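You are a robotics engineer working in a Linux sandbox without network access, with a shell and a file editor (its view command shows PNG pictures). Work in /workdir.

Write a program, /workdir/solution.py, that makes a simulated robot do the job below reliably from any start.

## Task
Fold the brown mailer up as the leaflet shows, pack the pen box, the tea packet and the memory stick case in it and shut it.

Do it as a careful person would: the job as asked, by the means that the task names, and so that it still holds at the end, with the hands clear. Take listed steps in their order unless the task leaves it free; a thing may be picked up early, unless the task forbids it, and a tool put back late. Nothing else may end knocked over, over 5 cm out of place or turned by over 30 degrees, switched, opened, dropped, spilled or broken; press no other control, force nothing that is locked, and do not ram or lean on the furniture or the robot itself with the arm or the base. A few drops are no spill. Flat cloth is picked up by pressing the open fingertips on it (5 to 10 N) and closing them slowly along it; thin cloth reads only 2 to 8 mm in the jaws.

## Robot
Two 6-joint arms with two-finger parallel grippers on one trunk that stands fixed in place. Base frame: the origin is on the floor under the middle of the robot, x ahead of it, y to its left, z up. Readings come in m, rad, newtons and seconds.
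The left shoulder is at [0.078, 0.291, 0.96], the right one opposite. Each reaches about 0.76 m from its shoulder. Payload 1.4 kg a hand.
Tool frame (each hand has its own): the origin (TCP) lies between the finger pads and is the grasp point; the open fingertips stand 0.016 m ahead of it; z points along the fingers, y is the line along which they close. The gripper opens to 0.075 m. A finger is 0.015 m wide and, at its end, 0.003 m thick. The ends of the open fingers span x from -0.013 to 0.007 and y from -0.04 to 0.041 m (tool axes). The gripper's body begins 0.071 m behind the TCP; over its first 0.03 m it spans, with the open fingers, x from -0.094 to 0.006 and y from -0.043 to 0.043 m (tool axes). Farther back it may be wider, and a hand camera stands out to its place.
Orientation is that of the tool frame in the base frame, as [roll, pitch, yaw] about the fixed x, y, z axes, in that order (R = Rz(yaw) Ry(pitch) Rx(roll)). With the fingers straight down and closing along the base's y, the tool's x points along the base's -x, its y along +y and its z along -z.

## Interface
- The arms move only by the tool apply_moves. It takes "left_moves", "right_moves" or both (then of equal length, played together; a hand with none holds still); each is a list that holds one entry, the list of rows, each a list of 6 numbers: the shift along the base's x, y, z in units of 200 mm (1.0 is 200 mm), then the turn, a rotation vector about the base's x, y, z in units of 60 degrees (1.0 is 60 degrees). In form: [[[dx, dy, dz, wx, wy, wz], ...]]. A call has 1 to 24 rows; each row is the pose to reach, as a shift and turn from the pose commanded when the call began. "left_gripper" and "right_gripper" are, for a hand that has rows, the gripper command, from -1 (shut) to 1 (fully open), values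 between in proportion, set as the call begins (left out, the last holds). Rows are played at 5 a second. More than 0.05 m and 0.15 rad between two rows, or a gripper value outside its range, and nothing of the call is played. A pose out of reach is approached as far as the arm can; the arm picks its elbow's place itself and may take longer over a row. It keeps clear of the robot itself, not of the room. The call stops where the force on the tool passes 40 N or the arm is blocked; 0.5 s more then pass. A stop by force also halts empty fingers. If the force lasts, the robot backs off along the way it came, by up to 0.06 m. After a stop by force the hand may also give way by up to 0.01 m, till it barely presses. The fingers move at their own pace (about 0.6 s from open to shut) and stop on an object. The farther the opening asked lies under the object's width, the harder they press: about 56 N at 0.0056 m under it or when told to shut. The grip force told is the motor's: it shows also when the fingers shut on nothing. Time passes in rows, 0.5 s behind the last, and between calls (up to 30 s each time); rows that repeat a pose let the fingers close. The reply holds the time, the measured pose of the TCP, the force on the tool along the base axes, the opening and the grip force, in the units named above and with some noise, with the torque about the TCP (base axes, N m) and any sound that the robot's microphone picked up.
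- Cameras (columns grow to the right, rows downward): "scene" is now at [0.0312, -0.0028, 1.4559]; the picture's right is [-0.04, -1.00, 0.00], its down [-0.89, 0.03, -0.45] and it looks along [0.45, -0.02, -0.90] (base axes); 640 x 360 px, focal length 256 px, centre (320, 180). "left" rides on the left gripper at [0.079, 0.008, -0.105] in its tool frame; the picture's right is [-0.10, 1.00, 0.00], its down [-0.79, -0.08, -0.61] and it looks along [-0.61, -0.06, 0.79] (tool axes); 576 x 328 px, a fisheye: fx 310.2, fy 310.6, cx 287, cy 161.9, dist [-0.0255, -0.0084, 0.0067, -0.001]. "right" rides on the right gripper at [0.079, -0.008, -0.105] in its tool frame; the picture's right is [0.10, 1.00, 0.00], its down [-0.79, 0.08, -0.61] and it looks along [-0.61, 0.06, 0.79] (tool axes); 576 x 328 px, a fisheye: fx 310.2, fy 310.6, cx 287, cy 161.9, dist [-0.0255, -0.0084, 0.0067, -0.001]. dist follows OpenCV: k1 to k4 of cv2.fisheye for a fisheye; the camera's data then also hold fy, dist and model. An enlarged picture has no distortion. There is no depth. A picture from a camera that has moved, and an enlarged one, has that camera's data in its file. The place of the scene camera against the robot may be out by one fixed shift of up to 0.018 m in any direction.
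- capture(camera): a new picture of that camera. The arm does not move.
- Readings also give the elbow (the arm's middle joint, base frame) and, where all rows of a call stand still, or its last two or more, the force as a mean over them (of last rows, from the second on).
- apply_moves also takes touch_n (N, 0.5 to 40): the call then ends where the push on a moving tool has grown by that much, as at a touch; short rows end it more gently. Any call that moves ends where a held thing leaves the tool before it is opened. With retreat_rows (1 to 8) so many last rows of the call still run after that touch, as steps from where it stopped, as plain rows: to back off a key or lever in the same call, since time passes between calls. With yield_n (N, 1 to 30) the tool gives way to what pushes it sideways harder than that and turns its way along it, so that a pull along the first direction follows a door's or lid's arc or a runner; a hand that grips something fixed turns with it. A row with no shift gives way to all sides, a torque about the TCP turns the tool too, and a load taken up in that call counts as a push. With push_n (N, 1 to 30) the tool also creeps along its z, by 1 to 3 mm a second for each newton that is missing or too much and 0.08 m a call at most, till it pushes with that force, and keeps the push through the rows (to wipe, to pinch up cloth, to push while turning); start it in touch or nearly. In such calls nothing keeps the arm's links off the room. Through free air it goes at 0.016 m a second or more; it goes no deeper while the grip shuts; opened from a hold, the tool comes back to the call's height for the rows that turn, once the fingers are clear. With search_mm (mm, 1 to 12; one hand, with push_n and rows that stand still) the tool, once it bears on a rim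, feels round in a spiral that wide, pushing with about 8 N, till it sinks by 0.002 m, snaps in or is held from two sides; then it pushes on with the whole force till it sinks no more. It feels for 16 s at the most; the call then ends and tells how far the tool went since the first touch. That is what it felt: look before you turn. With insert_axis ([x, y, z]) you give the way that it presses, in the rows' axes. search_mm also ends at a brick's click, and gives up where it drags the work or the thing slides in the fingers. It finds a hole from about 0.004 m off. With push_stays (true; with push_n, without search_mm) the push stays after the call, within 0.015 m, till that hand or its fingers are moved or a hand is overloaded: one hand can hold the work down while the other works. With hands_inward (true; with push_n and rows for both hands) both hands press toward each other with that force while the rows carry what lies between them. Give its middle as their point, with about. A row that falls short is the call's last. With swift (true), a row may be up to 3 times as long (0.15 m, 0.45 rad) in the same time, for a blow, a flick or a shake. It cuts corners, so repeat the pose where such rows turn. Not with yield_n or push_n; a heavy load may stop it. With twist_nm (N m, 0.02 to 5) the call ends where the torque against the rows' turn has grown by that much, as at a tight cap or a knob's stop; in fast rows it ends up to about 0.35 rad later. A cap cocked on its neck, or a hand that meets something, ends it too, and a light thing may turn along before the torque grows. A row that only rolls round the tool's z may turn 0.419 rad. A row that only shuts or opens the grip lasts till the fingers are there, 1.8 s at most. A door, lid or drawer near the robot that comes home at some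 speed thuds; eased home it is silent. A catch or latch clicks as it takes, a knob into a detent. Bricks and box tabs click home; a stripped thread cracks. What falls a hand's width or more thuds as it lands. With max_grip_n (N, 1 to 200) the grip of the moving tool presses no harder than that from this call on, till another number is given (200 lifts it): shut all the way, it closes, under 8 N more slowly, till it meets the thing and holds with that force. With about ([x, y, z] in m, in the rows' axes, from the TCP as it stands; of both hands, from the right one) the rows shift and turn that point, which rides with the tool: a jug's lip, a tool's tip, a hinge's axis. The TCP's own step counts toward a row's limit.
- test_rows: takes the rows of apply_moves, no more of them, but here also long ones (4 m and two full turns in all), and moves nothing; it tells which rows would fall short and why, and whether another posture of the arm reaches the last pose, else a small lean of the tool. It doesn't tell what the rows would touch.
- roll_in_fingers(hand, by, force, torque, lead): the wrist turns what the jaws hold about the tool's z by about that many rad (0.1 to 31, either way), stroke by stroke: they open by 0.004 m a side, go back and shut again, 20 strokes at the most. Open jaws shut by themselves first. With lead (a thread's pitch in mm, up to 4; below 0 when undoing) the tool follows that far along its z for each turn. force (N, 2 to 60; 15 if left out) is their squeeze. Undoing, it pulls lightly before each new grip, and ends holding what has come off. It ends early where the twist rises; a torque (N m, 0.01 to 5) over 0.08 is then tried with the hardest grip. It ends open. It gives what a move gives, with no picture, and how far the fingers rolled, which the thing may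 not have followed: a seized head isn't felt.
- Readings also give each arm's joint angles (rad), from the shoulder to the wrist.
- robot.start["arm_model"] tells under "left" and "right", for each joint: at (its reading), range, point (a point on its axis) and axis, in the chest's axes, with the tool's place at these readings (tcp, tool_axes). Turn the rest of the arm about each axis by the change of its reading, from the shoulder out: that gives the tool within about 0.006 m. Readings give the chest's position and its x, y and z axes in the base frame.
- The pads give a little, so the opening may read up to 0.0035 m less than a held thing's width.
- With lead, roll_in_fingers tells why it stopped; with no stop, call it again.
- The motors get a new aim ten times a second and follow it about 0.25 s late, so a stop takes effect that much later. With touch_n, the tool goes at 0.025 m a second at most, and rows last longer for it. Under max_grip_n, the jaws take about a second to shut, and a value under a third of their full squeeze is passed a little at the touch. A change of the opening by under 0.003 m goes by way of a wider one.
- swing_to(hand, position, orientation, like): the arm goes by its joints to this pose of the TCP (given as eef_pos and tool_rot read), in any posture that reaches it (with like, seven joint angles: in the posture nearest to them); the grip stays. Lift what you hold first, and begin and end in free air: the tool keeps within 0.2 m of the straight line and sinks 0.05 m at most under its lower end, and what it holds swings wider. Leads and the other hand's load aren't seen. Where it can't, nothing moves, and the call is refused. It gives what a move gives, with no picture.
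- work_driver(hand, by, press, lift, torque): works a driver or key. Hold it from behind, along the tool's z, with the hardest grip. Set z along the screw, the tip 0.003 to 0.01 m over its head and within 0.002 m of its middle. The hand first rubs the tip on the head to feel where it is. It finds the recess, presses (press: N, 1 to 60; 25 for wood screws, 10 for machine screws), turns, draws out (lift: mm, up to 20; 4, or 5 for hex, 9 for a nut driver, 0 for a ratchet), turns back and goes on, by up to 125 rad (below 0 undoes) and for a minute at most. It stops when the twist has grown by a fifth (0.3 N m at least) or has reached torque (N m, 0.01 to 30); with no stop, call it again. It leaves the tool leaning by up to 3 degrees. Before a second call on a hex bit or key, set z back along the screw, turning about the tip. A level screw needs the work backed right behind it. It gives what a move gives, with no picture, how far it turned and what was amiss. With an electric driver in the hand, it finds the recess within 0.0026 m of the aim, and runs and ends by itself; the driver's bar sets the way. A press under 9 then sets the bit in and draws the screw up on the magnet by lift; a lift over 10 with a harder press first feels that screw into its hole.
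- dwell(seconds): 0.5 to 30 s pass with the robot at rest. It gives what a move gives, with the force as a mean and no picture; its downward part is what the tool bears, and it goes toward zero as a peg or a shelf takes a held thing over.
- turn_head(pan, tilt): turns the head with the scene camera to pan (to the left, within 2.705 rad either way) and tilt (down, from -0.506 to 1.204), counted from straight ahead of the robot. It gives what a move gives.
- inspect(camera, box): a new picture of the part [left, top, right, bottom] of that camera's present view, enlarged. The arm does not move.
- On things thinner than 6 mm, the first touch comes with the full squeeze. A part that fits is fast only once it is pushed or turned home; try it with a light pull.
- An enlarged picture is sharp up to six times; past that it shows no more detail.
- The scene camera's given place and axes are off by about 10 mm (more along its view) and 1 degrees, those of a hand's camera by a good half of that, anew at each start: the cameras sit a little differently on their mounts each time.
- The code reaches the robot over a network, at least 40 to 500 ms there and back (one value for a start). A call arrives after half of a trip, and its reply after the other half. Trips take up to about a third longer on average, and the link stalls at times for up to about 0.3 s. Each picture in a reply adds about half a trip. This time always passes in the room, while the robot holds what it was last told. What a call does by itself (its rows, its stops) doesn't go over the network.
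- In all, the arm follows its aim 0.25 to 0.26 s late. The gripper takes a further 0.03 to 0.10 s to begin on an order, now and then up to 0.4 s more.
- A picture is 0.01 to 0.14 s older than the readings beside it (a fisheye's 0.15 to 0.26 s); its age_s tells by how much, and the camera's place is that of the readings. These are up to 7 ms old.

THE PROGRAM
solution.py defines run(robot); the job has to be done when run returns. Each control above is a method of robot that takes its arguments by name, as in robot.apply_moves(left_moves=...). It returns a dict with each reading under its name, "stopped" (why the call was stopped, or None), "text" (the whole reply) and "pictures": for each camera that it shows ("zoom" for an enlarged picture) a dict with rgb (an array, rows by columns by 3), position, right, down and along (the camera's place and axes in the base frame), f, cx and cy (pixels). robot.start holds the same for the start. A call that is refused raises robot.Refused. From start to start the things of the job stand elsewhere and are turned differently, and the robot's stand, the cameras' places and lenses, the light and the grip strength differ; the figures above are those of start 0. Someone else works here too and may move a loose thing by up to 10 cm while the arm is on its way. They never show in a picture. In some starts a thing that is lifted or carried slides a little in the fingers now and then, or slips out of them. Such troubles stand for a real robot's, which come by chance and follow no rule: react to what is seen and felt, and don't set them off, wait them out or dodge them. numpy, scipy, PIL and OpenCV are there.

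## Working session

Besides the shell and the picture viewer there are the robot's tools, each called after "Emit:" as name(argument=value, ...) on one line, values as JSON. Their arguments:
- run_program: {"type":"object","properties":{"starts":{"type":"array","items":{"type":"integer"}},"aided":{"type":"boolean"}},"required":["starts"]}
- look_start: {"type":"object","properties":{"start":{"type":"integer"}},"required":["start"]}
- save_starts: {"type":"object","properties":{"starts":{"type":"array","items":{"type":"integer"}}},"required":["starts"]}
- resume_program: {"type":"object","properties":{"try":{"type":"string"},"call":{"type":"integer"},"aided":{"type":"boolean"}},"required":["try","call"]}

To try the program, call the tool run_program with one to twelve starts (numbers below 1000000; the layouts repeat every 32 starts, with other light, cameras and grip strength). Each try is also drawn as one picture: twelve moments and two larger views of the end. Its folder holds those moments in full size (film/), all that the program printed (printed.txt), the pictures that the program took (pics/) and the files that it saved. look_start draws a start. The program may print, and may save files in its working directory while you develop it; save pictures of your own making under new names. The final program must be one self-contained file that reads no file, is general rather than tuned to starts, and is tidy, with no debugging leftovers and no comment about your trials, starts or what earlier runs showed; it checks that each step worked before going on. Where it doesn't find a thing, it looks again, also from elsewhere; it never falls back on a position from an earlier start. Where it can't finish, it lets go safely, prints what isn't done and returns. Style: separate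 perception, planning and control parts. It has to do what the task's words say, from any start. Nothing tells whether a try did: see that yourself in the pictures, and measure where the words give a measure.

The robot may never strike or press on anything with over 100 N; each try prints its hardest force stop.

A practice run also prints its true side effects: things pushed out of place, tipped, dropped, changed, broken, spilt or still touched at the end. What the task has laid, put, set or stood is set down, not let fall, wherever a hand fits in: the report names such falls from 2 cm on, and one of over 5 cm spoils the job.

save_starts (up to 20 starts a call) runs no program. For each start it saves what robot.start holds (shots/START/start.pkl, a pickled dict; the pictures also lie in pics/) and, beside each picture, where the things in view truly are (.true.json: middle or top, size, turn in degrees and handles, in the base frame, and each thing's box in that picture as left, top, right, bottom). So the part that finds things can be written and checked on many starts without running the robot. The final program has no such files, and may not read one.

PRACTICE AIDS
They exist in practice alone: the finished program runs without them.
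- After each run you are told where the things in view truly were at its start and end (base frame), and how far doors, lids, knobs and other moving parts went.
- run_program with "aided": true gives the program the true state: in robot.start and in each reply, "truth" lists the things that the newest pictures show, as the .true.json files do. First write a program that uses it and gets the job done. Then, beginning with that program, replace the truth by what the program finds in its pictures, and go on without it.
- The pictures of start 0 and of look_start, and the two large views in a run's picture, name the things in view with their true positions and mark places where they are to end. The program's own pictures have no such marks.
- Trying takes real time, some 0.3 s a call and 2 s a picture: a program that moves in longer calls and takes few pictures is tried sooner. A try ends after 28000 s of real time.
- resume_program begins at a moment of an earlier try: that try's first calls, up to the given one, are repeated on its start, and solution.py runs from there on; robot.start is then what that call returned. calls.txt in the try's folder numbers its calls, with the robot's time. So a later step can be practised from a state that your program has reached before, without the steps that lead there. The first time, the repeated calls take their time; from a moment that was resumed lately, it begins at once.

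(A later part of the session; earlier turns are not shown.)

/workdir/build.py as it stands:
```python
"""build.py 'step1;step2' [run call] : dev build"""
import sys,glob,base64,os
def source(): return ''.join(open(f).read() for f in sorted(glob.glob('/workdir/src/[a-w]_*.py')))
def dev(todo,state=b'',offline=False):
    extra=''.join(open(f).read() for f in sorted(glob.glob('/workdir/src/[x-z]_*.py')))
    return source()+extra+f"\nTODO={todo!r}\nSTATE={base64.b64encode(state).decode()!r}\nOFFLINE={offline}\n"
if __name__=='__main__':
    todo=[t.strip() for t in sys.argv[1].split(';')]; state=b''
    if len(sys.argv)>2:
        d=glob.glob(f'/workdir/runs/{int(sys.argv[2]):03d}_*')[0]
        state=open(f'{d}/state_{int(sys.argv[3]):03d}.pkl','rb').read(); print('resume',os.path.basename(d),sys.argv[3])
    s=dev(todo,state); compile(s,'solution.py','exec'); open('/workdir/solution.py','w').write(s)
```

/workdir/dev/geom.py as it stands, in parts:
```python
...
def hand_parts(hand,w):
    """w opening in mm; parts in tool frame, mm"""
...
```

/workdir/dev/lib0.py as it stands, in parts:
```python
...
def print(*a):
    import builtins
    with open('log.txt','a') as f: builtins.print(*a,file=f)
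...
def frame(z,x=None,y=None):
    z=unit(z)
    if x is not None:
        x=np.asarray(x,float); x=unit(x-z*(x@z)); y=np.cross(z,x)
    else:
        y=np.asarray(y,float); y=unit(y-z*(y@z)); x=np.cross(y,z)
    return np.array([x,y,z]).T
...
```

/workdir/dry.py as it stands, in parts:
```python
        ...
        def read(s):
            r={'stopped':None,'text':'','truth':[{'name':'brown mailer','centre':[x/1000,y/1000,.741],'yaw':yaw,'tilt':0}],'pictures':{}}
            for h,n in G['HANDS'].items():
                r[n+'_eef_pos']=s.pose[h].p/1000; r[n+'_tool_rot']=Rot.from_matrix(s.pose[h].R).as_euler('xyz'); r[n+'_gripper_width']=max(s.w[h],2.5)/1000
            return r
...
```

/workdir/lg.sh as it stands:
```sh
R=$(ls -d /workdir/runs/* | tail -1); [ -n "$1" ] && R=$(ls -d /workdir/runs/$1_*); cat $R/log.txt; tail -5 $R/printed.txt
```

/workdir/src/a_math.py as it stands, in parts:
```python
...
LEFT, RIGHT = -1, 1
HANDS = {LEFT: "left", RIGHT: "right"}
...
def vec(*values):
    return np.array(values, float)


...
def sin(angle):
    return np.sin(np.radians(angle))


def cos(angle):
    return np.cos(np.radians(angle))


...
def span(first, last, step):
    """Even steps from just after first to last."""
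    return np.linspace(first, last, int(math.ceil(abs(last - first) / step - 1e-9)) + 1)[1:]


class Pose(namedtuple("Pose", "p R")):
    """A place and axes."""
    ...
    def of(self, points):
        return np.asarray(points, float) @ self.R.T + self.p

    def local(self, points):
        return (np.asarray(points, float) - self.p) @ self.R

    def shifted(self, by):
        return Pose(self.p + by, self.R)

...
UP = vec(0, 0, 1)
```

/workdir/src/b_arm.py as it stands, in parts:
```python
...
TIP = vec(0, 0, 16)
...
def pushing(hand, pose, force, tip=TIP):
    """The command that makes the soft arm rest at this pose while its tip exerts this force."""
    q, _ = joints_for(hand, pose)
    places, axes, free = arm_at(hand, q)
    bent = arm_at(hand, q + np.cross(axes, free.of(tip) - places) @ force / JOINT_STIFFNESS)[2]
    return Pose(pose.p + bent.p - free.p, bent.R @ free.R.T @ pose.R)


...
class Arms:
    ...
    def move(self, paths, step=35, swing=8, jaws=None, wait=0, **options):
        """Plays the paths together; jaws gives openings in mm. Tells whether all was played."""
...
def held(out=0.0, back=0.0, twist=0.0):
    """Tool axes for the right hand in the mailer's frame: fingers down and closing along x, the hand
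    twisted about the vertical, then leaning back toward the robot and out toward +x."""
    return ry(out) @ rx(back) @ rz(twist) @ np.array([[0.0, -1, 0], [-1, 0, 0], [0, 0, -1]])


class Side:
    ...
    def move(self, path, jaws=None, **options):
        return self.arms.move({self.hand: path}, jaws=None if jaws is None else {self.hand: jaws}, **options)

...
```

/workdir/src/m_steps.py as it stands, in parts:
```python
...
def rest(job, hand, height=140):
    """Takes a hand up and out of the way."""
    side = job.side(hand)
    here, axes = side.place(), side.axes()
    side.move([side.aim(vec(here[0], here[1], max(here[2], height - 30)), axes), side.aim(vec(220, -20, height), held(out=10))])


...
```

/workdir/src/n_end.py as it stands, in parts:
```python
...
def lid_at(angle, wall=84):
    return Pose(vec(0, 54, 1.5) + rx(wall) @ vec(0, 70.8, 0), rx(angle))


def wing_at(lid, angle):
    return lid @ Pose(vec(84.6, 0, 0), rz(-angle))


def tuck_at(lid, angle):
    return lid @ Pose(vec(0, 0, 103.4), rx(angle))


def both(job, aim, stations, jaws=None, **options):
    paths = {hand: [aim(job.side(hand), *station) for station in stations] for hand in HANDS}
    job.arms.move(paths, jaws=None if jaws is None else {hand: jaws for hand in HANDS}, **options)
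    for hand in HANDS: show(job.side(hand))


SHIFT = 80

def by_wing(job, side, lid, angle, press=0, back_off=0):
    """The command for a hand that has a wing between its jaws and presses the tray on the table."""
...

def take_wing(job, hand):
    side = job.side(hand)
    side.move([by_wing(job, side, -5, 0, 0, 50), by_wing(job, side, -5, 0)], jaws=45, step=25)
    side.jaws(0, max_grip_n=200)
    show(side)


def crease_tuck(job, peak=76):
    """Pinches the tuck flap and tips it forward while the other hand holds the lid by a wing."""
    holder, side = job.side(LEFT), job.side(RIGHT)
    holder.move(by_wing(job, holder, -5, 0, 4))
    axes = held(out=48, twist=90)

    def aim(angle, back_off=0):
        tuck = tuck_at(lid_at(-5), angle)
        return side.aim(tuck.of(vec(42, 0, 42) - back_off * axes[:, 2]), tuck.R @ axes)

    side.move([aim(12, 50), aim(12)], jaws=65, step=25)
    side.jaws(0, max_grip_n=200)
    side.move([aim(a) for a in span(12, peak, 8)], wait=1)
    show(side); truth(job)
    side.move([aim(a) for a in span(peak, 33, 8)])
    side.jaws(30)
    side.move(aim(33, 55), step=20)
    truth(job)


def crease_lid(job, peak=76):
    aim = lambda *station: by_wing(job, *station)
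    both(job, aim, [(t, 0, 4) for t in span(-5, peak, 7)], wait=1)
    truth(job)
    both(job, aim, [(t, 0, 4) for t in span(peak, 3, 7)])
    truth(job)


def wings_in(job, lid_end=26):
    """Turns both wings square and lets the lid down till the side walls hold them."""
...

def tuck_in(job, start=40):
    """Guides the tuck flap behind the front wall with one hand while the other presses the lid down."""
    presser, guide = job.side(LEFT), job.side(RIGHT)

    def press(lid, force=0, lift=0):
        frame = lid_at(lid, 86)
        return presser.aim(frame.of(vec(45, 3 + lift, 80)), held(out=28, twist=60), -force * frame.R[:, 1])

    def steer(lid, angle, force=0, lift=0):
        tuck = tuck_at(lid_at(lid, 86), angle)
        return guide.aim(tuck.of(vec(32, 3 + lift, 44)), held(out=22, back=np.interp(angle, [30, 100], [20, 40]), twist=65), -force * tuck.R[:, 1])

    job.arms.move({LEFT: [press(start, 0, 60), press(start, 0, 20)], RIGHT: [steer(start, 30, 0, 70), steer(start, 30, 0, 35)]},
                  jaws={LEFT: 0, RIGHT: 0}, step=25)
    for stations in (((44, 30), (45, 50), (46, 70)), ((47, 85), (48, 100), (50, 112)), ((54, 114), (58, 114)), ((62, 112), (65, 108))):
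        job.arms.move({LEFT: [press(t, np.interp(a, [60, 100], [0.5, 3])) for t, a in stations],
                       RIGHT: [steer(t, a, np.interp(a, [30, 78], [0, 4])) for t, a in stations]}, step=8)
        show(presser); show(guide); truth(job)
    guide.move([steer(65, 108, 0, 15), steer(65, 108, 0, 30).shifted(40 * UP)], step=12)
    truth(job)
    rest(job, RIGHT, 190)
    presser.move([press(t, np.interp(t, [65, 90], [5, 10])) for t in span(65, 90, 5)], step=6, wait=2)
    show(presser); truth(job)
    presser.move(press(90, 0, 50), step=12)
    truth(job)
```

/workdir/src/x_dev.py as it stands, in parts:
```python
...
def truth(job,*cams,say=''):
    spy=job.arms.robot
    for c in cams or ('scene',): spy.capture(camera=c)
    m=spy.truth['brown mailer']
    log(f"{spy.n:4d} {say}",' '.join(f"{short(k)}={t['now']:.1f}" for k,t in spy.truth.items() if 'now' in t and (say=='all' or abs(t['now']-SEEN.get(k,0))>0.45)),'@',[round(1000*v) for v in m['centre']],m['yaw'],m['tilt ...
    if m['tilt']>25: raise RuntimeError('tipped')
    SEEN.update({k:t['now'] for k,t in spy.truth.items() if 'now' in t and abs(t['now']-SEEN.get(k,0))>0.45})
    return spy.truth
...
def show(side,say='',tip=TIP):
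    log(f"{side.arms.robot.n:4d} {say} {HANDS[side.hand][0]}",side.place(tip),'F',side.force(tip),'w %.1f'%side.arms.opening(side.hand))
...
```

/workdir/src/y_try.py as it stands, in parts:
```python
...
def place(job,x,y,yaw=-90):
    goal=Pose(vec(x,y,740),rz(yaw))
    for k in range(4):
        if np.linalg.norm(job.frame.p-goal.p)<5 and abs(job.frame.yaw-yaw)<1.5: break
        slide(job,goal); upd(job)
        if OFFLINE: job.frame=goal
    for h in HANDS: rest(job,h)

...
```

Emit:
resume_program(try="047_start9", call=317, aided=true)

```text
start 9: the program ran to its end; ended at 531 s after 27 calls; force stops 0; side effects: none; picture: runs/050_start9/film.png
truly, at the start (base frame, m): brown mailer middle [0.386, 0.118, 0.741], turned -95.0 degrees; pen box middle [0.492, -0.293, 0.748], turned -81.0 degrees; brown mailer inside top [0.39, 0.118, 0.743], turned -95.0 degrees; tea packet middle [0.329, -0.28, 0.748], turned 95.0 degrees; memory stick case middle [0.601, -0.323, 0.748], turned 50.0 degrees; brown mailer right front ear middle [0.288, 0.01, 0.741], turned to -0.0 degrees (shut 90.0, open 0.0); brown mailer front wall middle [0.297, 0.126, 0.741], turned to 0.0 degrees (shut 90.0, open 0.0); brown mailer right inner wall middle [0.368, -0.089, 0.741], turned to 0.0 degrees (shut 90.0, open 0.0); brown mailer right outer wall middle [0.375, -0.013, 0.741], turned to -0.0 degrees (shut 90.0, open 0.0); brown mailer right wall top middle [0.372, -0.051, 0.741], turned to 0.0 degrees (shut 90.0, open 0.0); brown mailer right back ear middle [0.464, -0.005, 0.741], turned to 0.0 degrees (shut 90.0, open 0.0); brown mailer left front ear middle [0.308, 0.242, 0.741], turned to -0.0 degrees (shut 90.0, open 0.0); brown mailer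 back wall middle [0.475, 0.111, 0.741], turned to -0.0 degrees (shut 90.0, open 0.0); brown mailer left outer wall middle [0.397, 0.249, 0.741], turned to -0.0 degrees (shut 90.0, open 0.0); brown mailer left wall top middle [0.4, 0.288, 0.741], turned to 0.0 degrees (shut 90.0, open 0.0); brown mailer left back ear middle [0.483, 0.227, 0.741], turned to 0.0 degrees (shut 90.0, open 0.0)
truly, at the end (base frame, m): brown mailer middle [0.418, 0.034, 0.741], turned -98.0 degrees; pen box middle [0.409, 0.03, 0.751], turned 82.0 degrees; brown mailer inside top [0.422, 0.033, 0.743], turned -98.0 degrees; tea packet middle [0.406, 0.034, 0.767], turned 81.0 degrees; memory stick case middle [0.45, 0.028, 0.751], turned 82.0 degrees; brown mailer right lid wing middle [0.42, -0.053, 0.844], turned to 87.2 degrees (shut 90.0, open 0.0); brown mailer left lid wing middle [0.445, 0.117, 0.844], turned to 87.2 degrees (shut 90.0, open 0.0); brown mailer right wall top middle [0.405, -0.058, 0.813], turned to 86.2 degrees (shut 90.0, open 0.0); brown mailer left wall top middle [0.431, 0.126, 0.813], turned to 84.7 degrees (shut 90.0, open 0.0); brown mailer right outer wall middle [0.405, -0.061, 0.777], turned to 89.6 degrees (shut 90.0, open 0.0); brown mailer right inner wall middle [0.406, -0.054, 0.778], turned to 93.2 degrees (shut 90.0, open 0.0); brown mailer left outer wall middle [0.432, 0.129, 0.777], turned to 89.6 degrees (shut 90.0, open 0.0); brown mailer left inner wall middle [0.431, 0.122, 0.778], turned to 94.7 degrees (shut 90.0, open 0.0); brown mailer right back ear middle [0.439, -0.063, 0.778], turned to 89.8 degrees (shut 90.0, open 0.0); brown mailer left back ear middle [0.465, 0.12, 0.778], turned to 89.8 degrees (shut 90.0, open 0.0); brown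 mailer tuck flap middle [0.403, 0.036, 0.921], turned to 27.0 degrees (shut 90.0, open 0.0)
truly, parts that move: brown mailer right front ear turns from 90 (shut) to 0 (open) degrees: -0 at the start, -0 to -0 on the way, -0 at the end; brown mailer front wall turns from 90 (shut) to 0 (open) degrees: 0 at the start, 0 to 90.2 on the way, 90.2 at the end; brown mailer right inner wall turns from 90 (shut) to 0 (open) degrees: 0 at the start, 0 to 97.3 on the way, 93.2 at the end; brown mailer right outer wall turns from 90 (shut) to 0 (open) degrees: -0 at the start, -0 to 89.7 on the way, 89.6 at the end; brown mailer right wall top turns from 90 (shut) to 0 (open) degrees: 0 at the start, 0 to 86.4 on the way, 86.2 at the end; brown mailer right back ear turns from 90 (shut) to 0 (open) degrees: 0 at the start, 0 to 89.9 on the way, 89.8 at the end; brown mailer left front ear turns from 90 (shut) to 0 (open) degrees: -0 at the start, -0 to -0 on the way, -0 at the end; brown mailer back wall turns from 90 (shut) to 0 (open) degrees: -0 at the start, -0 to 82.6 on the way, 82.6 at the end
```

```bash
cd /workdir && sh lg.sh
```

```text
== take_wing(job,LEFT)
 319  l [131.2  67.5 130.6] F [-0.8  0.1 -0.8] w 2.2
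   state 319
== crease_tuck(job)
 323  r [ 41.6  31.7 193.5] F [-0.5  0.5 -0.4] w 2.5
 324  Rfe=89.5 FW=90.2 Riw=97.3 Row=89.7 Rwt=82.1 Rbe=89.9 Lfe=89.8 BW=82.6 Low=89.7 Lwt=78.8 Lbe=89.5 Liw=100.5 Rw=1.0 lid=7.5 Lw=-1.7 tuck flap=72.7 @ [381, 43, 745] -97.0 4
 328  lid=3.3 Lw=-0.9 tuck flap=31.0 @ [381, 43, 742] -98.0 
   state 328
== take_wing(job,RIGHT)
 330  r [128.5  68.8 132. ] F [-0.5  0.  -1. ] w 2.1
   state 330
== crease_lid(job,64)
 331  l [130.7  82.2  98.1] F [-1.1  2.6 -5.8] w 2.2
 331  r [130.   81.5  94.7] F [-0.3  0.8 -5. ] w 2.1
 332  Riw=93.0 Rwt=86.4 Lwt=84.8 Liw=94.6 lid=78.5 @ [450, 33, 748] -97.0 7
 333  l [132.4  71.7 130.5] F [ 0.5 -1.7 -3.7] w 2.2
 333  r [129.5  76.1 131.8] F [ 1.3 -2.8 -2.8] w 2.1
 334  Rw=3.8 lid=15.2 Lw=-3.0 @ [405, 39, 741] -95.0 
   state 334
== wings_in(job,30)
 335  l [ 70.4  18.  134.3] F [ 1.9  1.  -5. ] w 3.0
 335  r [ 85.1  27.7 131.2] F [-0.1 -4.4 -1.8] w 2.1
 336  Rw=102.3 lid=17.7 Lw=84.3 tuck flap=26.9 @ [392, 30, 750] -92.0 6
 337  l [71.5 23.4 97.6] F [ 2.1  0.6 -4.1] w 2.2
 337  r [86.6 24.7 97.7] F [-0.8  0.7 -4.9] w 2.1
 338  Rw=97.8 Lw=88.9 @ [403, 27, 755] -94.0 14
 339  l [ 77.4  26.3 100.9] F [ 1.1 -0.5  0.3] w 12.3
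 339  r [85.4 25.  98.4] F [-0.6  0.7 -0.2] w 12.0
 340  Rw=87.3 lid=36.8 Lw=87.2 @ [418, 33, 741] -98.0 
 341  l [ 83.2   0.8 107.4] F [ 0.4 -3.3  2. ] w 12.3
 341  r [ 84.3  -1.  105.1] F [ 0.3 -1.1  1. ] w 12.0
 343   @ [418, 34, 741] -98.0 
   state 343
== upd(job)
 344   @ [418, 34, 741] -98.0 
   state 344
```

```bash
cd /workdir && python3 - <<'E'
s=open('src/n_end.py').read()
s=s.replace("((44, 30), (45, 50), (46, 70)), ((47, 85), (48, 100), (50, 112))","((32, 28), (36, 48), (40, 68)), ((43, 85), (46, 100), (49, 112))").replace("def tuck_in(job, start=40)","def tuck_in(job, start=29)")
s=s.replace("RIGHT: [steer(start, 30, 0, 70), steer(start, 30, 0, 35)]}","RIGHT: [steer(start, 28, 0, 30).shifted(job.frame.R @ vec(100, 0, 20)), steer(start, 28, 0, 30)]}")
s=s.replace("LEFT: [press(start, 0, 60), press(start, 0, 20)]","LEFT: [press(start, 0, 25).shifted(job.frame.R @ vec(-100, 0, 50)), press(start, 0, 25).shifted(30 * UP), press(start, 0, 15)]")
open('src/n_end.py','w').write(s)
E
python3 dry.py "setup(job);tuck_in(job)" 418,34,-98; python3 build.py 'tuck_in(job);upd(job);rest(job,LEFT,190);job.arms.robot.dwell(seconds=10);upd(job)' 50 344
```

```text
POSE (418.0, 34.0, -98.0)
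**tuck_in:12                                         margin -0.00 l4 gap 38 ('base', 'rail') axes 158 plate 110 table 204
resume 050_start9 344
```

Emit:
resume_program(try="050_start9", call=344, aided=true)

```text
start 9: the program ran to its end; ended at 567 s after 20 calls; force stops 0; side effects: none; picture: runs/051_start9/film.png
truly, at the start (base frame, m): brown mailer middle [0.386, 0.118, 0.741], turned -95.0 degrees; pen box middle [0.492, -0.293, 0.748], turned -81.0 degrees; brown mailer inside top [0.39, 0.118, 0.743], turned -95.0 degrees; tea packet middle [0.329, -0.28, 0.748], turned 95.0 degrees; memory stick case middle [0.601, -0.323, 0.748], turned 50.0 degrees; brown mailer right front ear middle [0.288, 0.01, 0.741], turned to -0.0 degrees (shut 90.0, open 0.0); brown mailer front wall middle [0.297, 0.126, 0.741], turned to 0.0 degrees (shut 90.0, open 0.0); brown mailer right inner wall middle [0.368, -0.089, 0.741], turned to 0.0 degrees (shut 90.0, open 0.0); brown mailer right outer wall middle [0.375, -0.013, 0.741], turned to -0.0 degrees (shut 90.0, open 0.0); brown mailer right wall top middle [0.372, -0.051, 0.741], turned to 0.0 degrees (shut 90.0, open 0.0); brown mailer right back ear middle [0.464, -0.005, 0.741], turned to 0.0 degrees (shut 90.0, open 0.0); brown mailer left front ear middle [0.308, 0.242, 0.741], turned to -0.0 degrees (shut 90.0, open 0.0); brown mailer back wall middle [0.475, 0.111, 0.741], turned to -0.0 degrees (shut 90.0, open 0.0); brown mailer left outer wall middle [0.397, 0.249, 0.741], turned to -0.0 degrees (shut 90.0, open 0.0); brown mailer left wall top middle [0.4, 0.288, 0.741], turned to 0.0 degrees (shut 90.0, open 0.0); brown mailer left back ear middle [0.483, 0.227, 0.741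], turned to 0.0 degrees (shut 90.0, open 0.0)
truly, at the end (base frame, m): brown mailer middle [0.444, 0.044, 0.741], turned -81.0 degrees; pen box middle [0.436, 0.038, 0.751], turned 98.0 degrees; brown mailer inside top [0.448, 0.045, 0.743], turned -81.0 degrees; tea packet middle [0.432, 0.042, 0.767], turned 98.0 degrees; memory stick case middle [0.476, 0.048, 0.751], turned 98.0 degrees; brown mailer left wall top middle [0.43, 0.136, 0.813], turned to 84.4 degrees (shut 90.0, open 0.0); brown mailer left lid wing middle [0.436, 0.129, 0.808], turned to 88.8 degrees (shut 90.0, open 0.0); brown mailer left outer wall middle [0.43, 0.139, 0.777], turned to 89.6 degrees (shut 90.0, open 0.0); brown mailer right wall top middle [0.458, -0.048, 0.813], turned to 86.2 degrees (shut 90.0, open 0.0); brown mailer right lid wing middle [0.461, -0.039, 0.808], turned to 88.8 degrees (shut 90.0, open 0.0); brown mailer right outer wall middle [0.458, -0.051, 0.777], turned to 89.6 degrees (shut 90.0, open 0.0); brown mailer tuck flap middle [0.381, 0.035, 0.864], turned to 1.5 degrees (shut 90.0, open 0.0); brown mailer right inner wall middle [0.457, -0.044, 0.778], turned to 93.2 degrees (shut 90.0, open 0.0); brown mailer lid middle [0.458, 0.046, 0.832], turned to 74.3 degrees (shut 90.0, open 0.0); brown mailer right back ear middle [0.492, -0.042, 0.778], turned to 89.8 degrees (shut 90.0, open 0.0); brown mailer front wall middle [0.39, 0.036, 0.777], turned to 89.8 degrees (shut 90.0, open 0.0)
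truly, parts that move: brown mailer right front ear turns from 90 (shut) to 0 (open) degrees: -0 at the start, -0 to -0 on the way, -0 at the end; brown mailer front wall turns from 90 (shut) to 0 (open) degrees: 0 at the start, 0 to 90.2 on the way, 89.8 at the end; brown mailer right inner wall turns from 90 (shut) to 0 (open) degrees: 0 at the start, 0 to 97.3 on the way, 93.2 at the end; brown mailer right outer wall turns from 90 (shut) to 0 (open) degrees: -0 at the start, -0 to 89.7 on the way, 89.6 at the end; brown mailer right wall top turns from 90 (shut) to 0 (open) degrees: 0 at the start, 0 to 86.4 on the way, 86.2 at the end; brown mailer right back ear turns from 90 (shut) to 0 (open) degrees: 0 at the start, 0 to 89.9 on the way, 89.8 at the end; brown mailer left front ear turns from 90 (shut) to 0 (open) degrees: -0 at the start, -0 to -0 on the way, -0 at the end; brown mailer back wall turns from 90 (shut) to 0 (open) degrees: -0 at the start, -0 to 83.1 on the way, 83.1 at the end
```

```bash
cd /workdir && sh lg.sh
```

```text
== tuck_in(job)
 346  l [ 47.    4.4 130.9] F [-0.1 -0.1  0.3] w 0.0
 346  r [ 34.1 -53.2 136.4] F [ 0.1  1.3 -2.3] w 0.2
 347  Rfe=89.5 FW=90.2 Riw=93.2 Row=89.6 Rwt=86.2 Rbe=89.8 Lfe=89.8 BW=82.9 Low=89.6 Lwt=84.7 Lbe=89.8 Liw=94.7 Rw=88.4 lid=58.3 Lw=88.4 tuck flap=50.8 @ [418, 34, 741] -98.0 
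 348  l [ 49.1 -11.8 116.6] F [-0.1 -0.7  0.4] w 0.0
 348  r [ 37.7 -26.9 104.8] F [-1.1  2.3 -2.2] w 0.2
 349  lid=73.8 tuck flap=49.2 @ [444, 40, 741] -84.0 
 350  l [ 48.8 -16.4 107.7] F [-0.  -0.7 -0. ] w 0.0
 350  r [ 35.9 -25.3  92.6] F [-1.   2.  -1.7] w 0.2
 351  Rw=88.9 lid=79.8 Lw=88.9 tuck flap=47.3 @ [447, 42, 741] -82.0 
 352  l [ 48.9 -19.1 100.3] F [-0.1 -0.7 -0.5] w 0.0
 352  r [ 34.6 -27.8  83.3] F [-0.7  1.2 -1.4] w 0.2
 353  lid=84.4 tuck flap=45.3 @ [447, 42, 741] -82.0 
 355  tuck flap=35.7 @ [447, 42, 741] -82.0 
 357  l [ 50.2 -26.3  76.1] F [ -1.3   0.8 -11.5] w 0.0
 358  lid=97.2 tuck flap=-13.2 @ [444, 44, 741] -82.0 
 360  lid=74.3 tuck flap=1.5 @ [444, 44, 741] -81.0 
   state 360
== upd(job)
 361   @ [444, 44, 741] -81.0 
   state 361
== rest(job,LEFT,190)
   state 362
== job.arms.robot.dwell(seconds=10)
   state 363
== upd(job)
 364   @ [444, 44, 741] -81.0 
   state 364
```

```bash
cd /workdir && python3 - <<'E'
s=open('src/n_end.py').read()
a=s.index("SHIFT = 80"); b=s.index("def take_wing")
s=s[:a]+'''def by_wing(job, side, lid, angle, press=0, slid=0, pull=0, back_off=0):
    """The command for a hand that has a wing between its jaws, with the tray slid back and pressed on the table."""
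    axes = held(out=42, twist=90)
    frame = lid_at(lid).shifted(vec(0, slid, 0))
    wing = wing_at(frame, angle)
    pose = side.aim(wing.of(vec(44, 0, 57) - back_off * axes[:, 2]), wing.R @ axes)
    hinge = job.frame.of((frame.p + vec(80, 0, 0)) * side.mirror)
    return pushing(side.hand, pose, job.frame.R @ vec(0, -pull, -press), pose.local(hinge))


'''+s[b:]
s=s.replace("by_wing(job, side, -5, 0, 0, 50)","by_wing(job, side, -5, 0, back_off=50)").replace("by_wing(job, holder, -5, 0, 4)","by_wing(job, holder, -5, 0, 3, pull=1)")
a=s.index("def crease_lid")
s=s[:a]+'''def wings_in(job, peak=66, lid_end=28):
    """Creases the lid, turns both wings square and lets the lid down till the side walls hold them."""
    def aim(*station):
        return by_wing(job, *station)

    both(job, aim, [(t, 0, 2, np.interp(t, [5, peak], [0, 80])) for t in span(-5, peak, 7)], wait=1)
    truth(job)
    both(job, aim, [(t, 0, 3, np.interp(t, [6, 40, peak], [35, 65, 80]), np.interp(t, [10, 40], [1.5, 0])) for t in span(peak, 6, 7)])
    truth(job)
    both(job, aim, [(6, a, 3, 35 - a / 4, 1.8) for a in span(0, 95, 8)], wait=1)
    truth(job)
    both(job, aim, [(t, 95, 3, 11, np.interp(t, [12, lid_end], [1.8, 0])) for t in span(6, lid_end, 6)], step=10)
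    truth(job)
    both(job, aim, [(lid_end, 91, 0, 11)], jaws=12, wait=2)
    truth(job)
    both(job, aim, [(lid_end, 91, 0, 11, 0, 28)], step=15)
    job.arms.move({hand: job.side(hand).aim(vec(165, -20, 150), held(out=20, back=30, twist=30)) for hand in HANDS}, step=20)
    truth(job)


def tuck_in(job, start=27):
    """Swings the tuck flap behind the front wall, while the other hand backs the box up."""
    stop, guide = job.side(LEFT), job.side(RIGHT)
    opening, reach = 54, 50

    def force_for(lid, angle):
        """What the tuck's crease and the lid's hinge ask of a fingertip on the tuck."""
        across = np.interp(angle, [27, 76, 114], [0, 230, 260]) / reach
        along = (across * (reach + 103.4 * cos(angle)) - np.interp(lid, [29, 64], [100, 290])) / (103.4 * sin(angle))
        return tuck_at(lid_at(lid), angle).R @ vec(0, -across, -max(along, -0.7 * across))

    def steer(lid, angle, lift=0):
        axes = held(out=12, back=np.interp(angle, [27, 90, 114], [12, 40, 27]) + max(lid - 46, 0) * 0.6, twist=90)
        point = tuck_at(lid_at(lid), angle).of(vec(0, 2.5 + lift, reach))
        return guide.aim(point, axes, None if lift else force_for(lid, angle), vec(0, opening / 2 + 1, 16))

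    def back_up(force=0, aside=0, lift=0):
        return stop.aim(vec(-25 + aside, 76, 42 + lift), held(out=42, back=5, twist=80), vec(0, -force, 0))

    stop.move([back_up(0, 170, 70), back_up(0, 100, 50).shifted(job.frame.R @ vec(0, 20, 0)), back_up().shifted(job.frame.R @ vec(0, 15, 0)), back_up()], jaws=0, step=25)
    show(stop)
    guide.move([steer(start, 27, 30).shifted(job.frame.R @ vec(130, 0, 0)), steer(start, 27, 30), steer(start, 27, 8)], jaws=opening, step=25)
    truth(job)
    for stations in (((30, 28), (32, 40), (34, 52)), ((36, 64), (38, 76)), ((40, 86), (42, 96)), ((44, 106), (46, 114)), ((51, 114), (56, 114)), ((60, 114), (64, 112))):
        job.arms.move({LEFT: [back_up(max(force_for(*station)[1] - 1, 0)) for station in stations],
                       RIGHT: [steer(*station) for station in stations]}, step=7)
        show(stop); show(guide, tip=vec(0, opening / 2 + 1, 16)); truth(job)
    free = guide.aim(guide.place(), guide.axes())
    job.arms.move({LEFT: back_up(), RIGHT: free}, jaws={RIGHT: 75}, wait=2)
    truth(job)
    guide.move(Pose(free.p - 60 * free.R[:, 2], free.R), step=15)
    truth(job)
    stop.move([back_up().shifted(job.frame.R @ vec(0, 15, 0)), back_up(0, 100, 60).shifted(job.frame.R @ vec(0, 20, 0))], step=20)
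    rest(job, LEFT, 190)


def press_lid(job, start=62):
    side = job.side(RIGHT)

    def press(lid, force=0, lift=0):
        frame = lid_at(lid)
        return side.aim(frame.of(vec(0, 3 + lift, 78)), held(out=15, back=10, twist=60), -force * UP)

    side.move([press(start, 0, 55), press(start, 0, 15)], jaws=0, step=20)
    side.move([press(t, np.interp(t, [start, 90], [4, 12])) for t in span(start, 90, 5)], step=6, wait=3)
    show(side); truth(job)
    side.move([press(90, 0, 5), press(90, 0, 60)], step=10)
    truth(job)
    rest(job, RIGHT, 190)
'''
open('src/n_end.py','w').write(s)
E
python3 dry.py "setup(job);take_wing(job,LEFT);crease_tuck(job);take_wing(job,RIGHT);wings_in(job);tuck_in(job);press_lid(job)" 385,41,-96 400,30,-90;  python3 build.py 'take_wing(job,LEFT);crease_tuck(job);take_wing(job,RIGHT);wings_in(job);upd(job);tuck_in(job);upd(job);press_lid(job);job.arms.robot.dwell(seconds=10);upd(job)' 47 317
```

```text
POSE (385.0, 41.0, -96.0)
**take_wing:2                                        margin 0.12 l4 gap 211 ('f-', 'base') axes 366 plate 100 table 144
**both:2<wings_in:9                                  margin 0.67 l3 gap 62 ('rail', 'rail') axes 142 plate 67 table 126
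**both:2<wings_in:11                                 margin 0.32 l3 gap 62 ('rail', 'rail') axes 142 plate 45 table 47
**wings_in:16                                        margin 0.24 l3 gap 107 ('rail', 'rail') axes 205 plate 21 table 78
**tuck_in:21                                         margin 0.20 rreach gap 1 ('f-', 'j4') axes 155 plate 96 table 58
**tuck_in:24                                         margin 0.37 r4 gap 1 ('f-', 'j4') axes 148 plate 96 table 58
POSE (400.0, 30.0, -90.0)
**both:2<wings_in:9                                  margin 0.71 l3 gap 62 ('rail', 'rail') axes 142 plate 91 table 126
**both:2<wings_in:11                                 margin 0.43 l3 gap 62 ('rail', 'rail') axes 142 plate 55 table 47
**tuck_in:21                                         margin 0.19 rreach gap 2 ('f-', 'j4') axes 155 plate 131 table 58
**tuck_in:24                                         margin 0.39 r4 gap 1 ('f-', 'j4') axes 148 plate 109 table 58
resume 047_start9 317
```

```bash
cd /workdir && sed -i 's/axes = held(out=12, back=np.interp(angle, \[27, 90, 114\]/axes = held(out=28, back=np.interp(angle, [27, 90, 114]/; s/vec(-25 + aside, 76, 42 + lift), held(out=42, back=5, twist=80)/vec(-20 + aside, 76, 42 + lift), held(out=50, back=-4, twist=90)/' src/n_end.py && sed -i 's/held(out=28, back=np.interp(angle, \[27, 90, 114\], \[12, 40, 27\]) + max(lid - 46, 0) \* 0.6, twist=90)/rx(np.interp(angle, [27, 90, 114], [12, 40, 27]) + max(lid - 46, 0) * 0.6) @ held(out=28, twist=90)/' src/n_end.py && python3 dry.py "setup(job);rest(job,LEFT);tuck_in(job);press_lid(job)" 385,41,-96 400,30,-90 415,30,-85
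```

```text
POSE (385.0, 41.0, -96.0)
POSE (400.0, 30.0, -90.0)
POSE (415.0, 30.0, -85.0)
```

```bash
cd /workdir && python3 build.py 'take_wing(job,LEFT);crease_tuck(job);take_wing(job,RIGHT);wings_in(job);upd(job);tuck_in(job);upd(job);press_lid(job);job.arms.robot.dwell(seconds=10);upd(job)' 47 317
```

```text
resume 047_start9 317
```

Emit:
resume_program(try="047_start9", call=317, aided=true)

```text
start 9: the program ran to its end; ended at 584 s after 58 calls; force stops 0; side effects: none; picture: runs/052_start9/film.png
truly, at the start (base frame, m): brown mailer middle [0.386, 0.118, 0.741], turned -95.0 degrees; pen box middle [0.492, -0.293, 0.748], turned -81.0 degrees; brown mailer inside top [0.39, 0.118, 0.743], turned -95.0 degrees; tea packet middle [0.329, -0.28, 0.748], turned 95.0 degrees; memory stick case middle [0.601, -0.323, 0.748], turned 50.0 degrees; brown mailer right front ear middle [0.288, 0.01, 0.741], turned to -0.0 degrees (shut 90.0, open 0.0); brown mailer front wall middle [0.297, 0.126, 0.741], turned to 0.0 degrees (shut 90.0, open 0.0); brown mailer right inner wall middle [0.368, -0.089, 0.741], turned to 0.0 degrees (shut 90.0, open 0.0); brown mailer right outer wall middle [0.375, -0.013, 0.741], turned to -0.0 degrees (shut 90.0, open 0.0); brown mailer right wall top middle [0.372, -0.051, 0.741], turned to 0.0 degrees (shut 90.0, open 0.0); brown mailer right back ear middle [0.464, -0.005, 0.741], turned to 0.0 degrees (shut 90.0, open 0.0); brown mailer left front ear middle [0.308, 0.242, 0.741], turned to -0.0 degrees (shut 90.0, open 0.0); brown mailer back wall middle [0.475, 0.111, 0.741], turned to -0.0 degrees (shut 90.0, open 0.0); brown mailer left outer wall middle [0.397, 0.249, 0.741],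 turned to -0.0 degrees (shut 90.0, open 0.0); brown mailer left wall top middle [0.4, 0.288, 0.741], turned to 0.0 degrees (shut 90.0, open 0.0); brown mailer left back ear middle [0.483, 0.227, 0.741], turned to 0.0 degrees (shut 90.0, open 0.0)
truly, at the end (base frame, m): brown mailer middle [0.49, 0.039, 0.741], turned -103.0 degrees; pen box middle [0.465, 0.038, 0.751], turned 75.0 degrees; brown mailer inside top [0.493, 0.038, 0.743], turned -103.0 degrees; tea packet middle [0.464, 0.042, 0.767], turned 76.0 degrees; memory stick case middle [0.512, 0.028, 0.751], turned 73.0 degrees; brown mailer right wall top middle [0.469, -0.051, 0.813], turned to 82.8 degrees (shut 90.0, open 0.0); brown mailer right lid wing middle [0.474, -0.045, 0.817], turned to 88.6 degrees (shut 90.0, open 0.0); brown mailer left wall top middle [0.511, 0.129, 0.813], turned to 80.9 degrees (shut 90.0, open 0.0); brown mailer left lid wing middle [0.512, 0.121, 0.817], turned to 88.6 degrees (shut 90.0, open 0.0); brown mailer tuck flap middle [0.433, 0.052, 0.858], turned to 46.9 degrees (shut 90.0, open 0.0); brown mailer right outer wall middle [0.468, -0.055, 0.777], turned to 89.6 degrees (shut 90.0, open 0.0); brown mailer right inner wall middle [0.47, -0.048, 0.778], turned to 96.6 degrees (shut 90.0, open 0.0); brown mailer left outer wall middle [0.511, 0.133, 0.777], turned to 89.7 degrees (shut 90.0, open 0.0); brown mailer right back ear middle [0.502, -0.059, 0.778], turned to 89.5 degrees (shut 90.0, open 0.0); brown mailer lid middle [0.506, 0.035, 0.839], turned to 64.9 degrees (shut 90.0, open 0.0); brown mailer front wall middle [0.438, 0.051, 0.777], turned to 91.1 degrees (shut 90.0, open 0.0)
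truly, parts that move: brown mailer right front ear turns from 90 (shut) to 0 (open) degrees: -0 at the start, -0 to -0 on the way, -0 at the end; brown mailer front wall turns from 90 (shut) to 0 (open) degrees: 0 at the start, 0 to 91.1 on the way, 91.1 at the end; brown mailer right inner wall turns from 90 (shut) to 0 (open) degrees: 0 at the start, 0 to 97.3 on the way, 96.6 at the end; brown mailer right outer wall turns from 90 (shut) to 0 (open) degrees: -0 at the start, -0 to 89.7 on the way, 89.6 at the end; brown mailer right wall top turns from 90 (shut) to 0 (open) degrees: 0 at the start, 0 to 82.8 on the way, 82.8 at the end; brown mailer right back ear turns from 90 (shut) to 0 (open) degrees: 0 at the start, 0 to 89.9 on the way, 89.5 at the end; brown mailer left front ear turns from 90 (shut) to 0 (open) degrees: -0 at the start, -0 to -0 on the way, -0 at the end; brown mailer back wall turns from 90 (shut) to 0 (open) degrees: -0 at the start, -0 to 84.3 on the way, 83.8 at the end
```

```bash
cd /workdir && sh lg.sh
```

```text
== take_wing(job,LEFT)
 319  l [131.2  67.9 130.8] F [-0.8 -0.1 -0.8] w 2.2
   state 319
== crease_tuck(job)
 323  r [ 41.6  31.2 193.5] F [-0.8  1.  -0.6] w 2.3
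 324  Rfe=89.5 FW=90.2 Riw=97.3 Row=89.7 Rwt=82.1 Rbe=89.9 Lfe=89.8 BW=82.6 Low=89.7 Lwt=78.8 Lbe=89.5 Liw=100.5 Rw=1.1 lid=5.4 Lw=-1.7 tuck flap=73.3 @ [381, 43, 743] -97.0 2
 328  lid=3.1 Lw=-0.8 tuck flap=31.3 @ [380, 44, 742] -98.0 
   state 328
== take_wing(job,RIGHT)
 330  r [129.1  68.7 132.1] F [-0.7  0.1 -1.2] w 2.0
   state 330
== wings_in(job)
 331  l [130.7  90.6  98.6] F [-0.9  1.6 -3.6] w 2.2
 331  r [130.1  89.6  95.1] F [-0.4  0.4 -2.7] w 2.0
 332  Riw=96.5 Rwt=82.8 Lwt=81.0 Liw=98.4 Rw=1.7 lid=73.3 @ [467, 30, 742] -97.0 
 333  l [132.8  92.7 130.4] F [-0.6 -2.  -4. ] w 2.2
 333  r [128.4  96.9 131.4] F [ 0.5 -3.1 -3.1] w 2.0
 334  Rw=3.5 lid=15.7 Lw=-2.1 @ [427, 37, 741] -95.0 
 335  l [ 70.3  22.7 131.2] F [ 1.6  1.  -7. ] w 3.0
 335  r [ 85.   33.1 128.5] F [-0.3 -5.7 -2.7] w 2.0
 336  Rw=102.1 lid=17.4 Lw=83.5 tuck flap=27.8 @ [404, 28, 747] -91.0 3
 337  l [ 71.2   7.7 104.2] F [ 1.6  0.1 -3.4] w 2.2
 337  r [ 83.7  11.3 104.3] F [-0.5 -2.1 -3.4] w 1.7
 338  Rw=100.1 lid=36.0 Lw=88.2 @ [404, 28, 741] -93.0 
 339  l [ 81.2   6.9 101.4] F [ 0.6 -0.6  0.6] w 12.5
 339  r [ 86.3   8.4 103.5] F [-0.8  0.  -0.8] w 12.4
 340  Rw=88.7 lid=36.5 Lw=87.2 @ [404, 32, 741] -96.0 
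 341  l [ 82.9 -17.2 110.2] F [ 0.5 -4.7  2.9] w 12.5
 341  r [ 83.5 -18.8 108.5] F [ 0.7 -1.9  1.4] w 12.3
 343  Rw=87.2 @ [402, 36, 741] -95.0 
   state 343
== upd(job)
 344   @ [402, 36, 741] -95.0 
   state 344
== tuck_in(job)
 345  l [-18.1  80.4  42.5] F [-0.3 -0.4 -0.1] w 0.1
 347  lid=37.7 @ [400, 36, 741] -94.0 
 348  l [-18.7  75.8  40.8] F [-0.1 -0.6  0.1] w 0.1
 348  r [  2.9 -44.3 158. ] F [ 0.6  0.6 -0.6] w 54.2
 349  Rw=88.2 lid=49.4 Lw=88.2 tuck flap=47.3 @ [400, 36, 741] -94.0 
 350  l [-19.1  72.2  41. ] F [-0.4 -2.  -0.3] w 0.1
 350  r [  4.  -48.  128.8] F [ 0.8  2.4 -1.2] w 54.3
 351  lid=58.8 tuck flap=64.5 @ [401, 36, 741] -94.0 
 352  l [-19.   72.2  40.7] F [-0.4 -2.1 -0.2] w 0.1
 352  r [  4.2 -47.3 108.3] F [-0.5  4.6 -3.1] w 54.4
 353  lid=65.2 tuck flap=78.7 @ [401, 36, 741] -94.0 
 354  l [-18.3  73.9  41.3] F [-0.5 -2.9 -0.3] w 0.1
 354  r [  5.5 -39.8  96.4] F [-1.9  6.6 -5.8] w 54.5
 355  Rw=88.7 lid=68.7 tuck flap=89.4 @ [404, 35, 741] -92.0 
 356  l [-18.   76.4  42.2] F [-0.6 -3.6 -0.4] w 0.1
 356  r [  4.1 -42.3  85.2] F [-3.9  9.3 -9. ] w 54.5
 357  FW=91.1 lid=75.6 Lw=88.8 tuck flap=82.1 @ [407, 36, 741] -92.0 
 358  l [-18.   83.6  42.5] F [ 0.  -5.2  0.4] w 0.1
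 358  r [ -0.4 -39.2  81.6] F [ -5.5  11.5 -11.9] w 54.2
 359  BW=83.7 lid=76.6 tuck flap=81.0 @ [414, 38, 741] -94.0 
 361  BW=84.3 lid=81.1 tuck flap=69.7 @ [414, 38, 741] -94.0 
 363  lid=64.7 tuck flap=46.9 @ [413, 38, 741] -93.0 
   state 365
== upd(job)
 366  lid=63.6 @ [412, 38, 741] -93.0 
   state 366
== press_lid(job)
 369  r [ 27.1 -45.3  32.7] F [ 0.2  0.8 -1.3] w 0.0
 370  BW=83.8 lid=86.1 tuck flap=60.6 @ [457, 35, 741] -95.0 
 372  lid=64.9 tuck flap=46.9 @ [490, 39, 741] -103.0 
   state 373
== job.arms.robot.dwell(seconds=10)
   state 374
== upd(job)
 375   @ [490, 39, 741] -103.0 
   state 375
```

```bash
cd /workdir && cat > dev/tuckgap.py <<'E'
import sys; sys.path.insert(0,'/workdir'); sys.path.insert(0,'/workdir/dev')
import build, geom, numpy as np
from scipy.spatial import cKDTree
G={}; exec(build.source(),G); globals().update(G)
X,Rr=np.meshgrid(np.arange(0,79.3,1.1),np.arange(0,64.3,1.07))
m=~((X>58.2)&(Rr>43.2)&(np.hypot(X-58.2,Rr-43.2)>21))
T=np.stack([X[m],0*X[m],Rr[m]],1)
P=np.vstack(list(geom.hand_parts('right',2.2).values()))
for tau in (24,28,32):
  tree=cKDTree(tuck_at(Pose(vec(0,0,0),np.eye(3)),tau).of(T))
  for lam,d,s in ((42,44,57),(42,48,57),(46,44,57),(46,48,57),(50,48,57),(46,50,60),(46,48,50)):
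    out=[]
    for a in (20,40,60,80,95):
        w=wing_at(Pose(vec(0,0,0),np.eye(3)),a); ax=w.R@held(out=lam,twist=90)
        pose=Pose(w.of(vec(d,0,s))-ax@TIP,ax)
        out.append(tree.query(pose.of(P))[0].min()-1.5)
    print(tau,lam,d,s,np.round(out,0))
E
python3 dev/tuckgap.py
```

```text
24 42 44 57 [35. 28. 21. 14.  7.]
24 42 48 57 [39. 32. 25. 18. 11.]
24 46 44 57 [41. 34. 28. 21. 15.]
24 46 48 57 [45. 38. 32. 25. 19.]
24 50 48 57 [51. 44. 38. 32. 26.]
24 46 50 60 [47. 40. 34. 27. 20.]
24 46 48 50 [45. 39. 32. 25. 19.]
28 42 44 57 [34. 26. 18. 10.  4.]
28 42 48 57 [38. 30. 22. 14.  8.]
28 46 44 57 [40. 32. 25. 17. 11.]
28 46 48 57 [44. 36. 29. 21. 15.]
28 50 48 57 [50. 42. 35. 28. 22.]
28 46 50 60 [46. 38. 31. 23. 16.]
28 46 48 50 [44. 37. 29. 22. 15.]
32 42 44 57 [34. 24. 15.  7.  0.]
32 42 48 57 [38. 28. 19. 10.  4.]
32 46 44 57 [39. 31. 22. 13.  7.]
32 46 48 57 [43. 35. 26. 17. 11.]
32 50 48 57 [49. 41. 32. 24. 18.]
32 46 50 60 [45. 36. 28. 19. 13.]
32 46 48 50 [44. 35. 26. 18. 11.]
```

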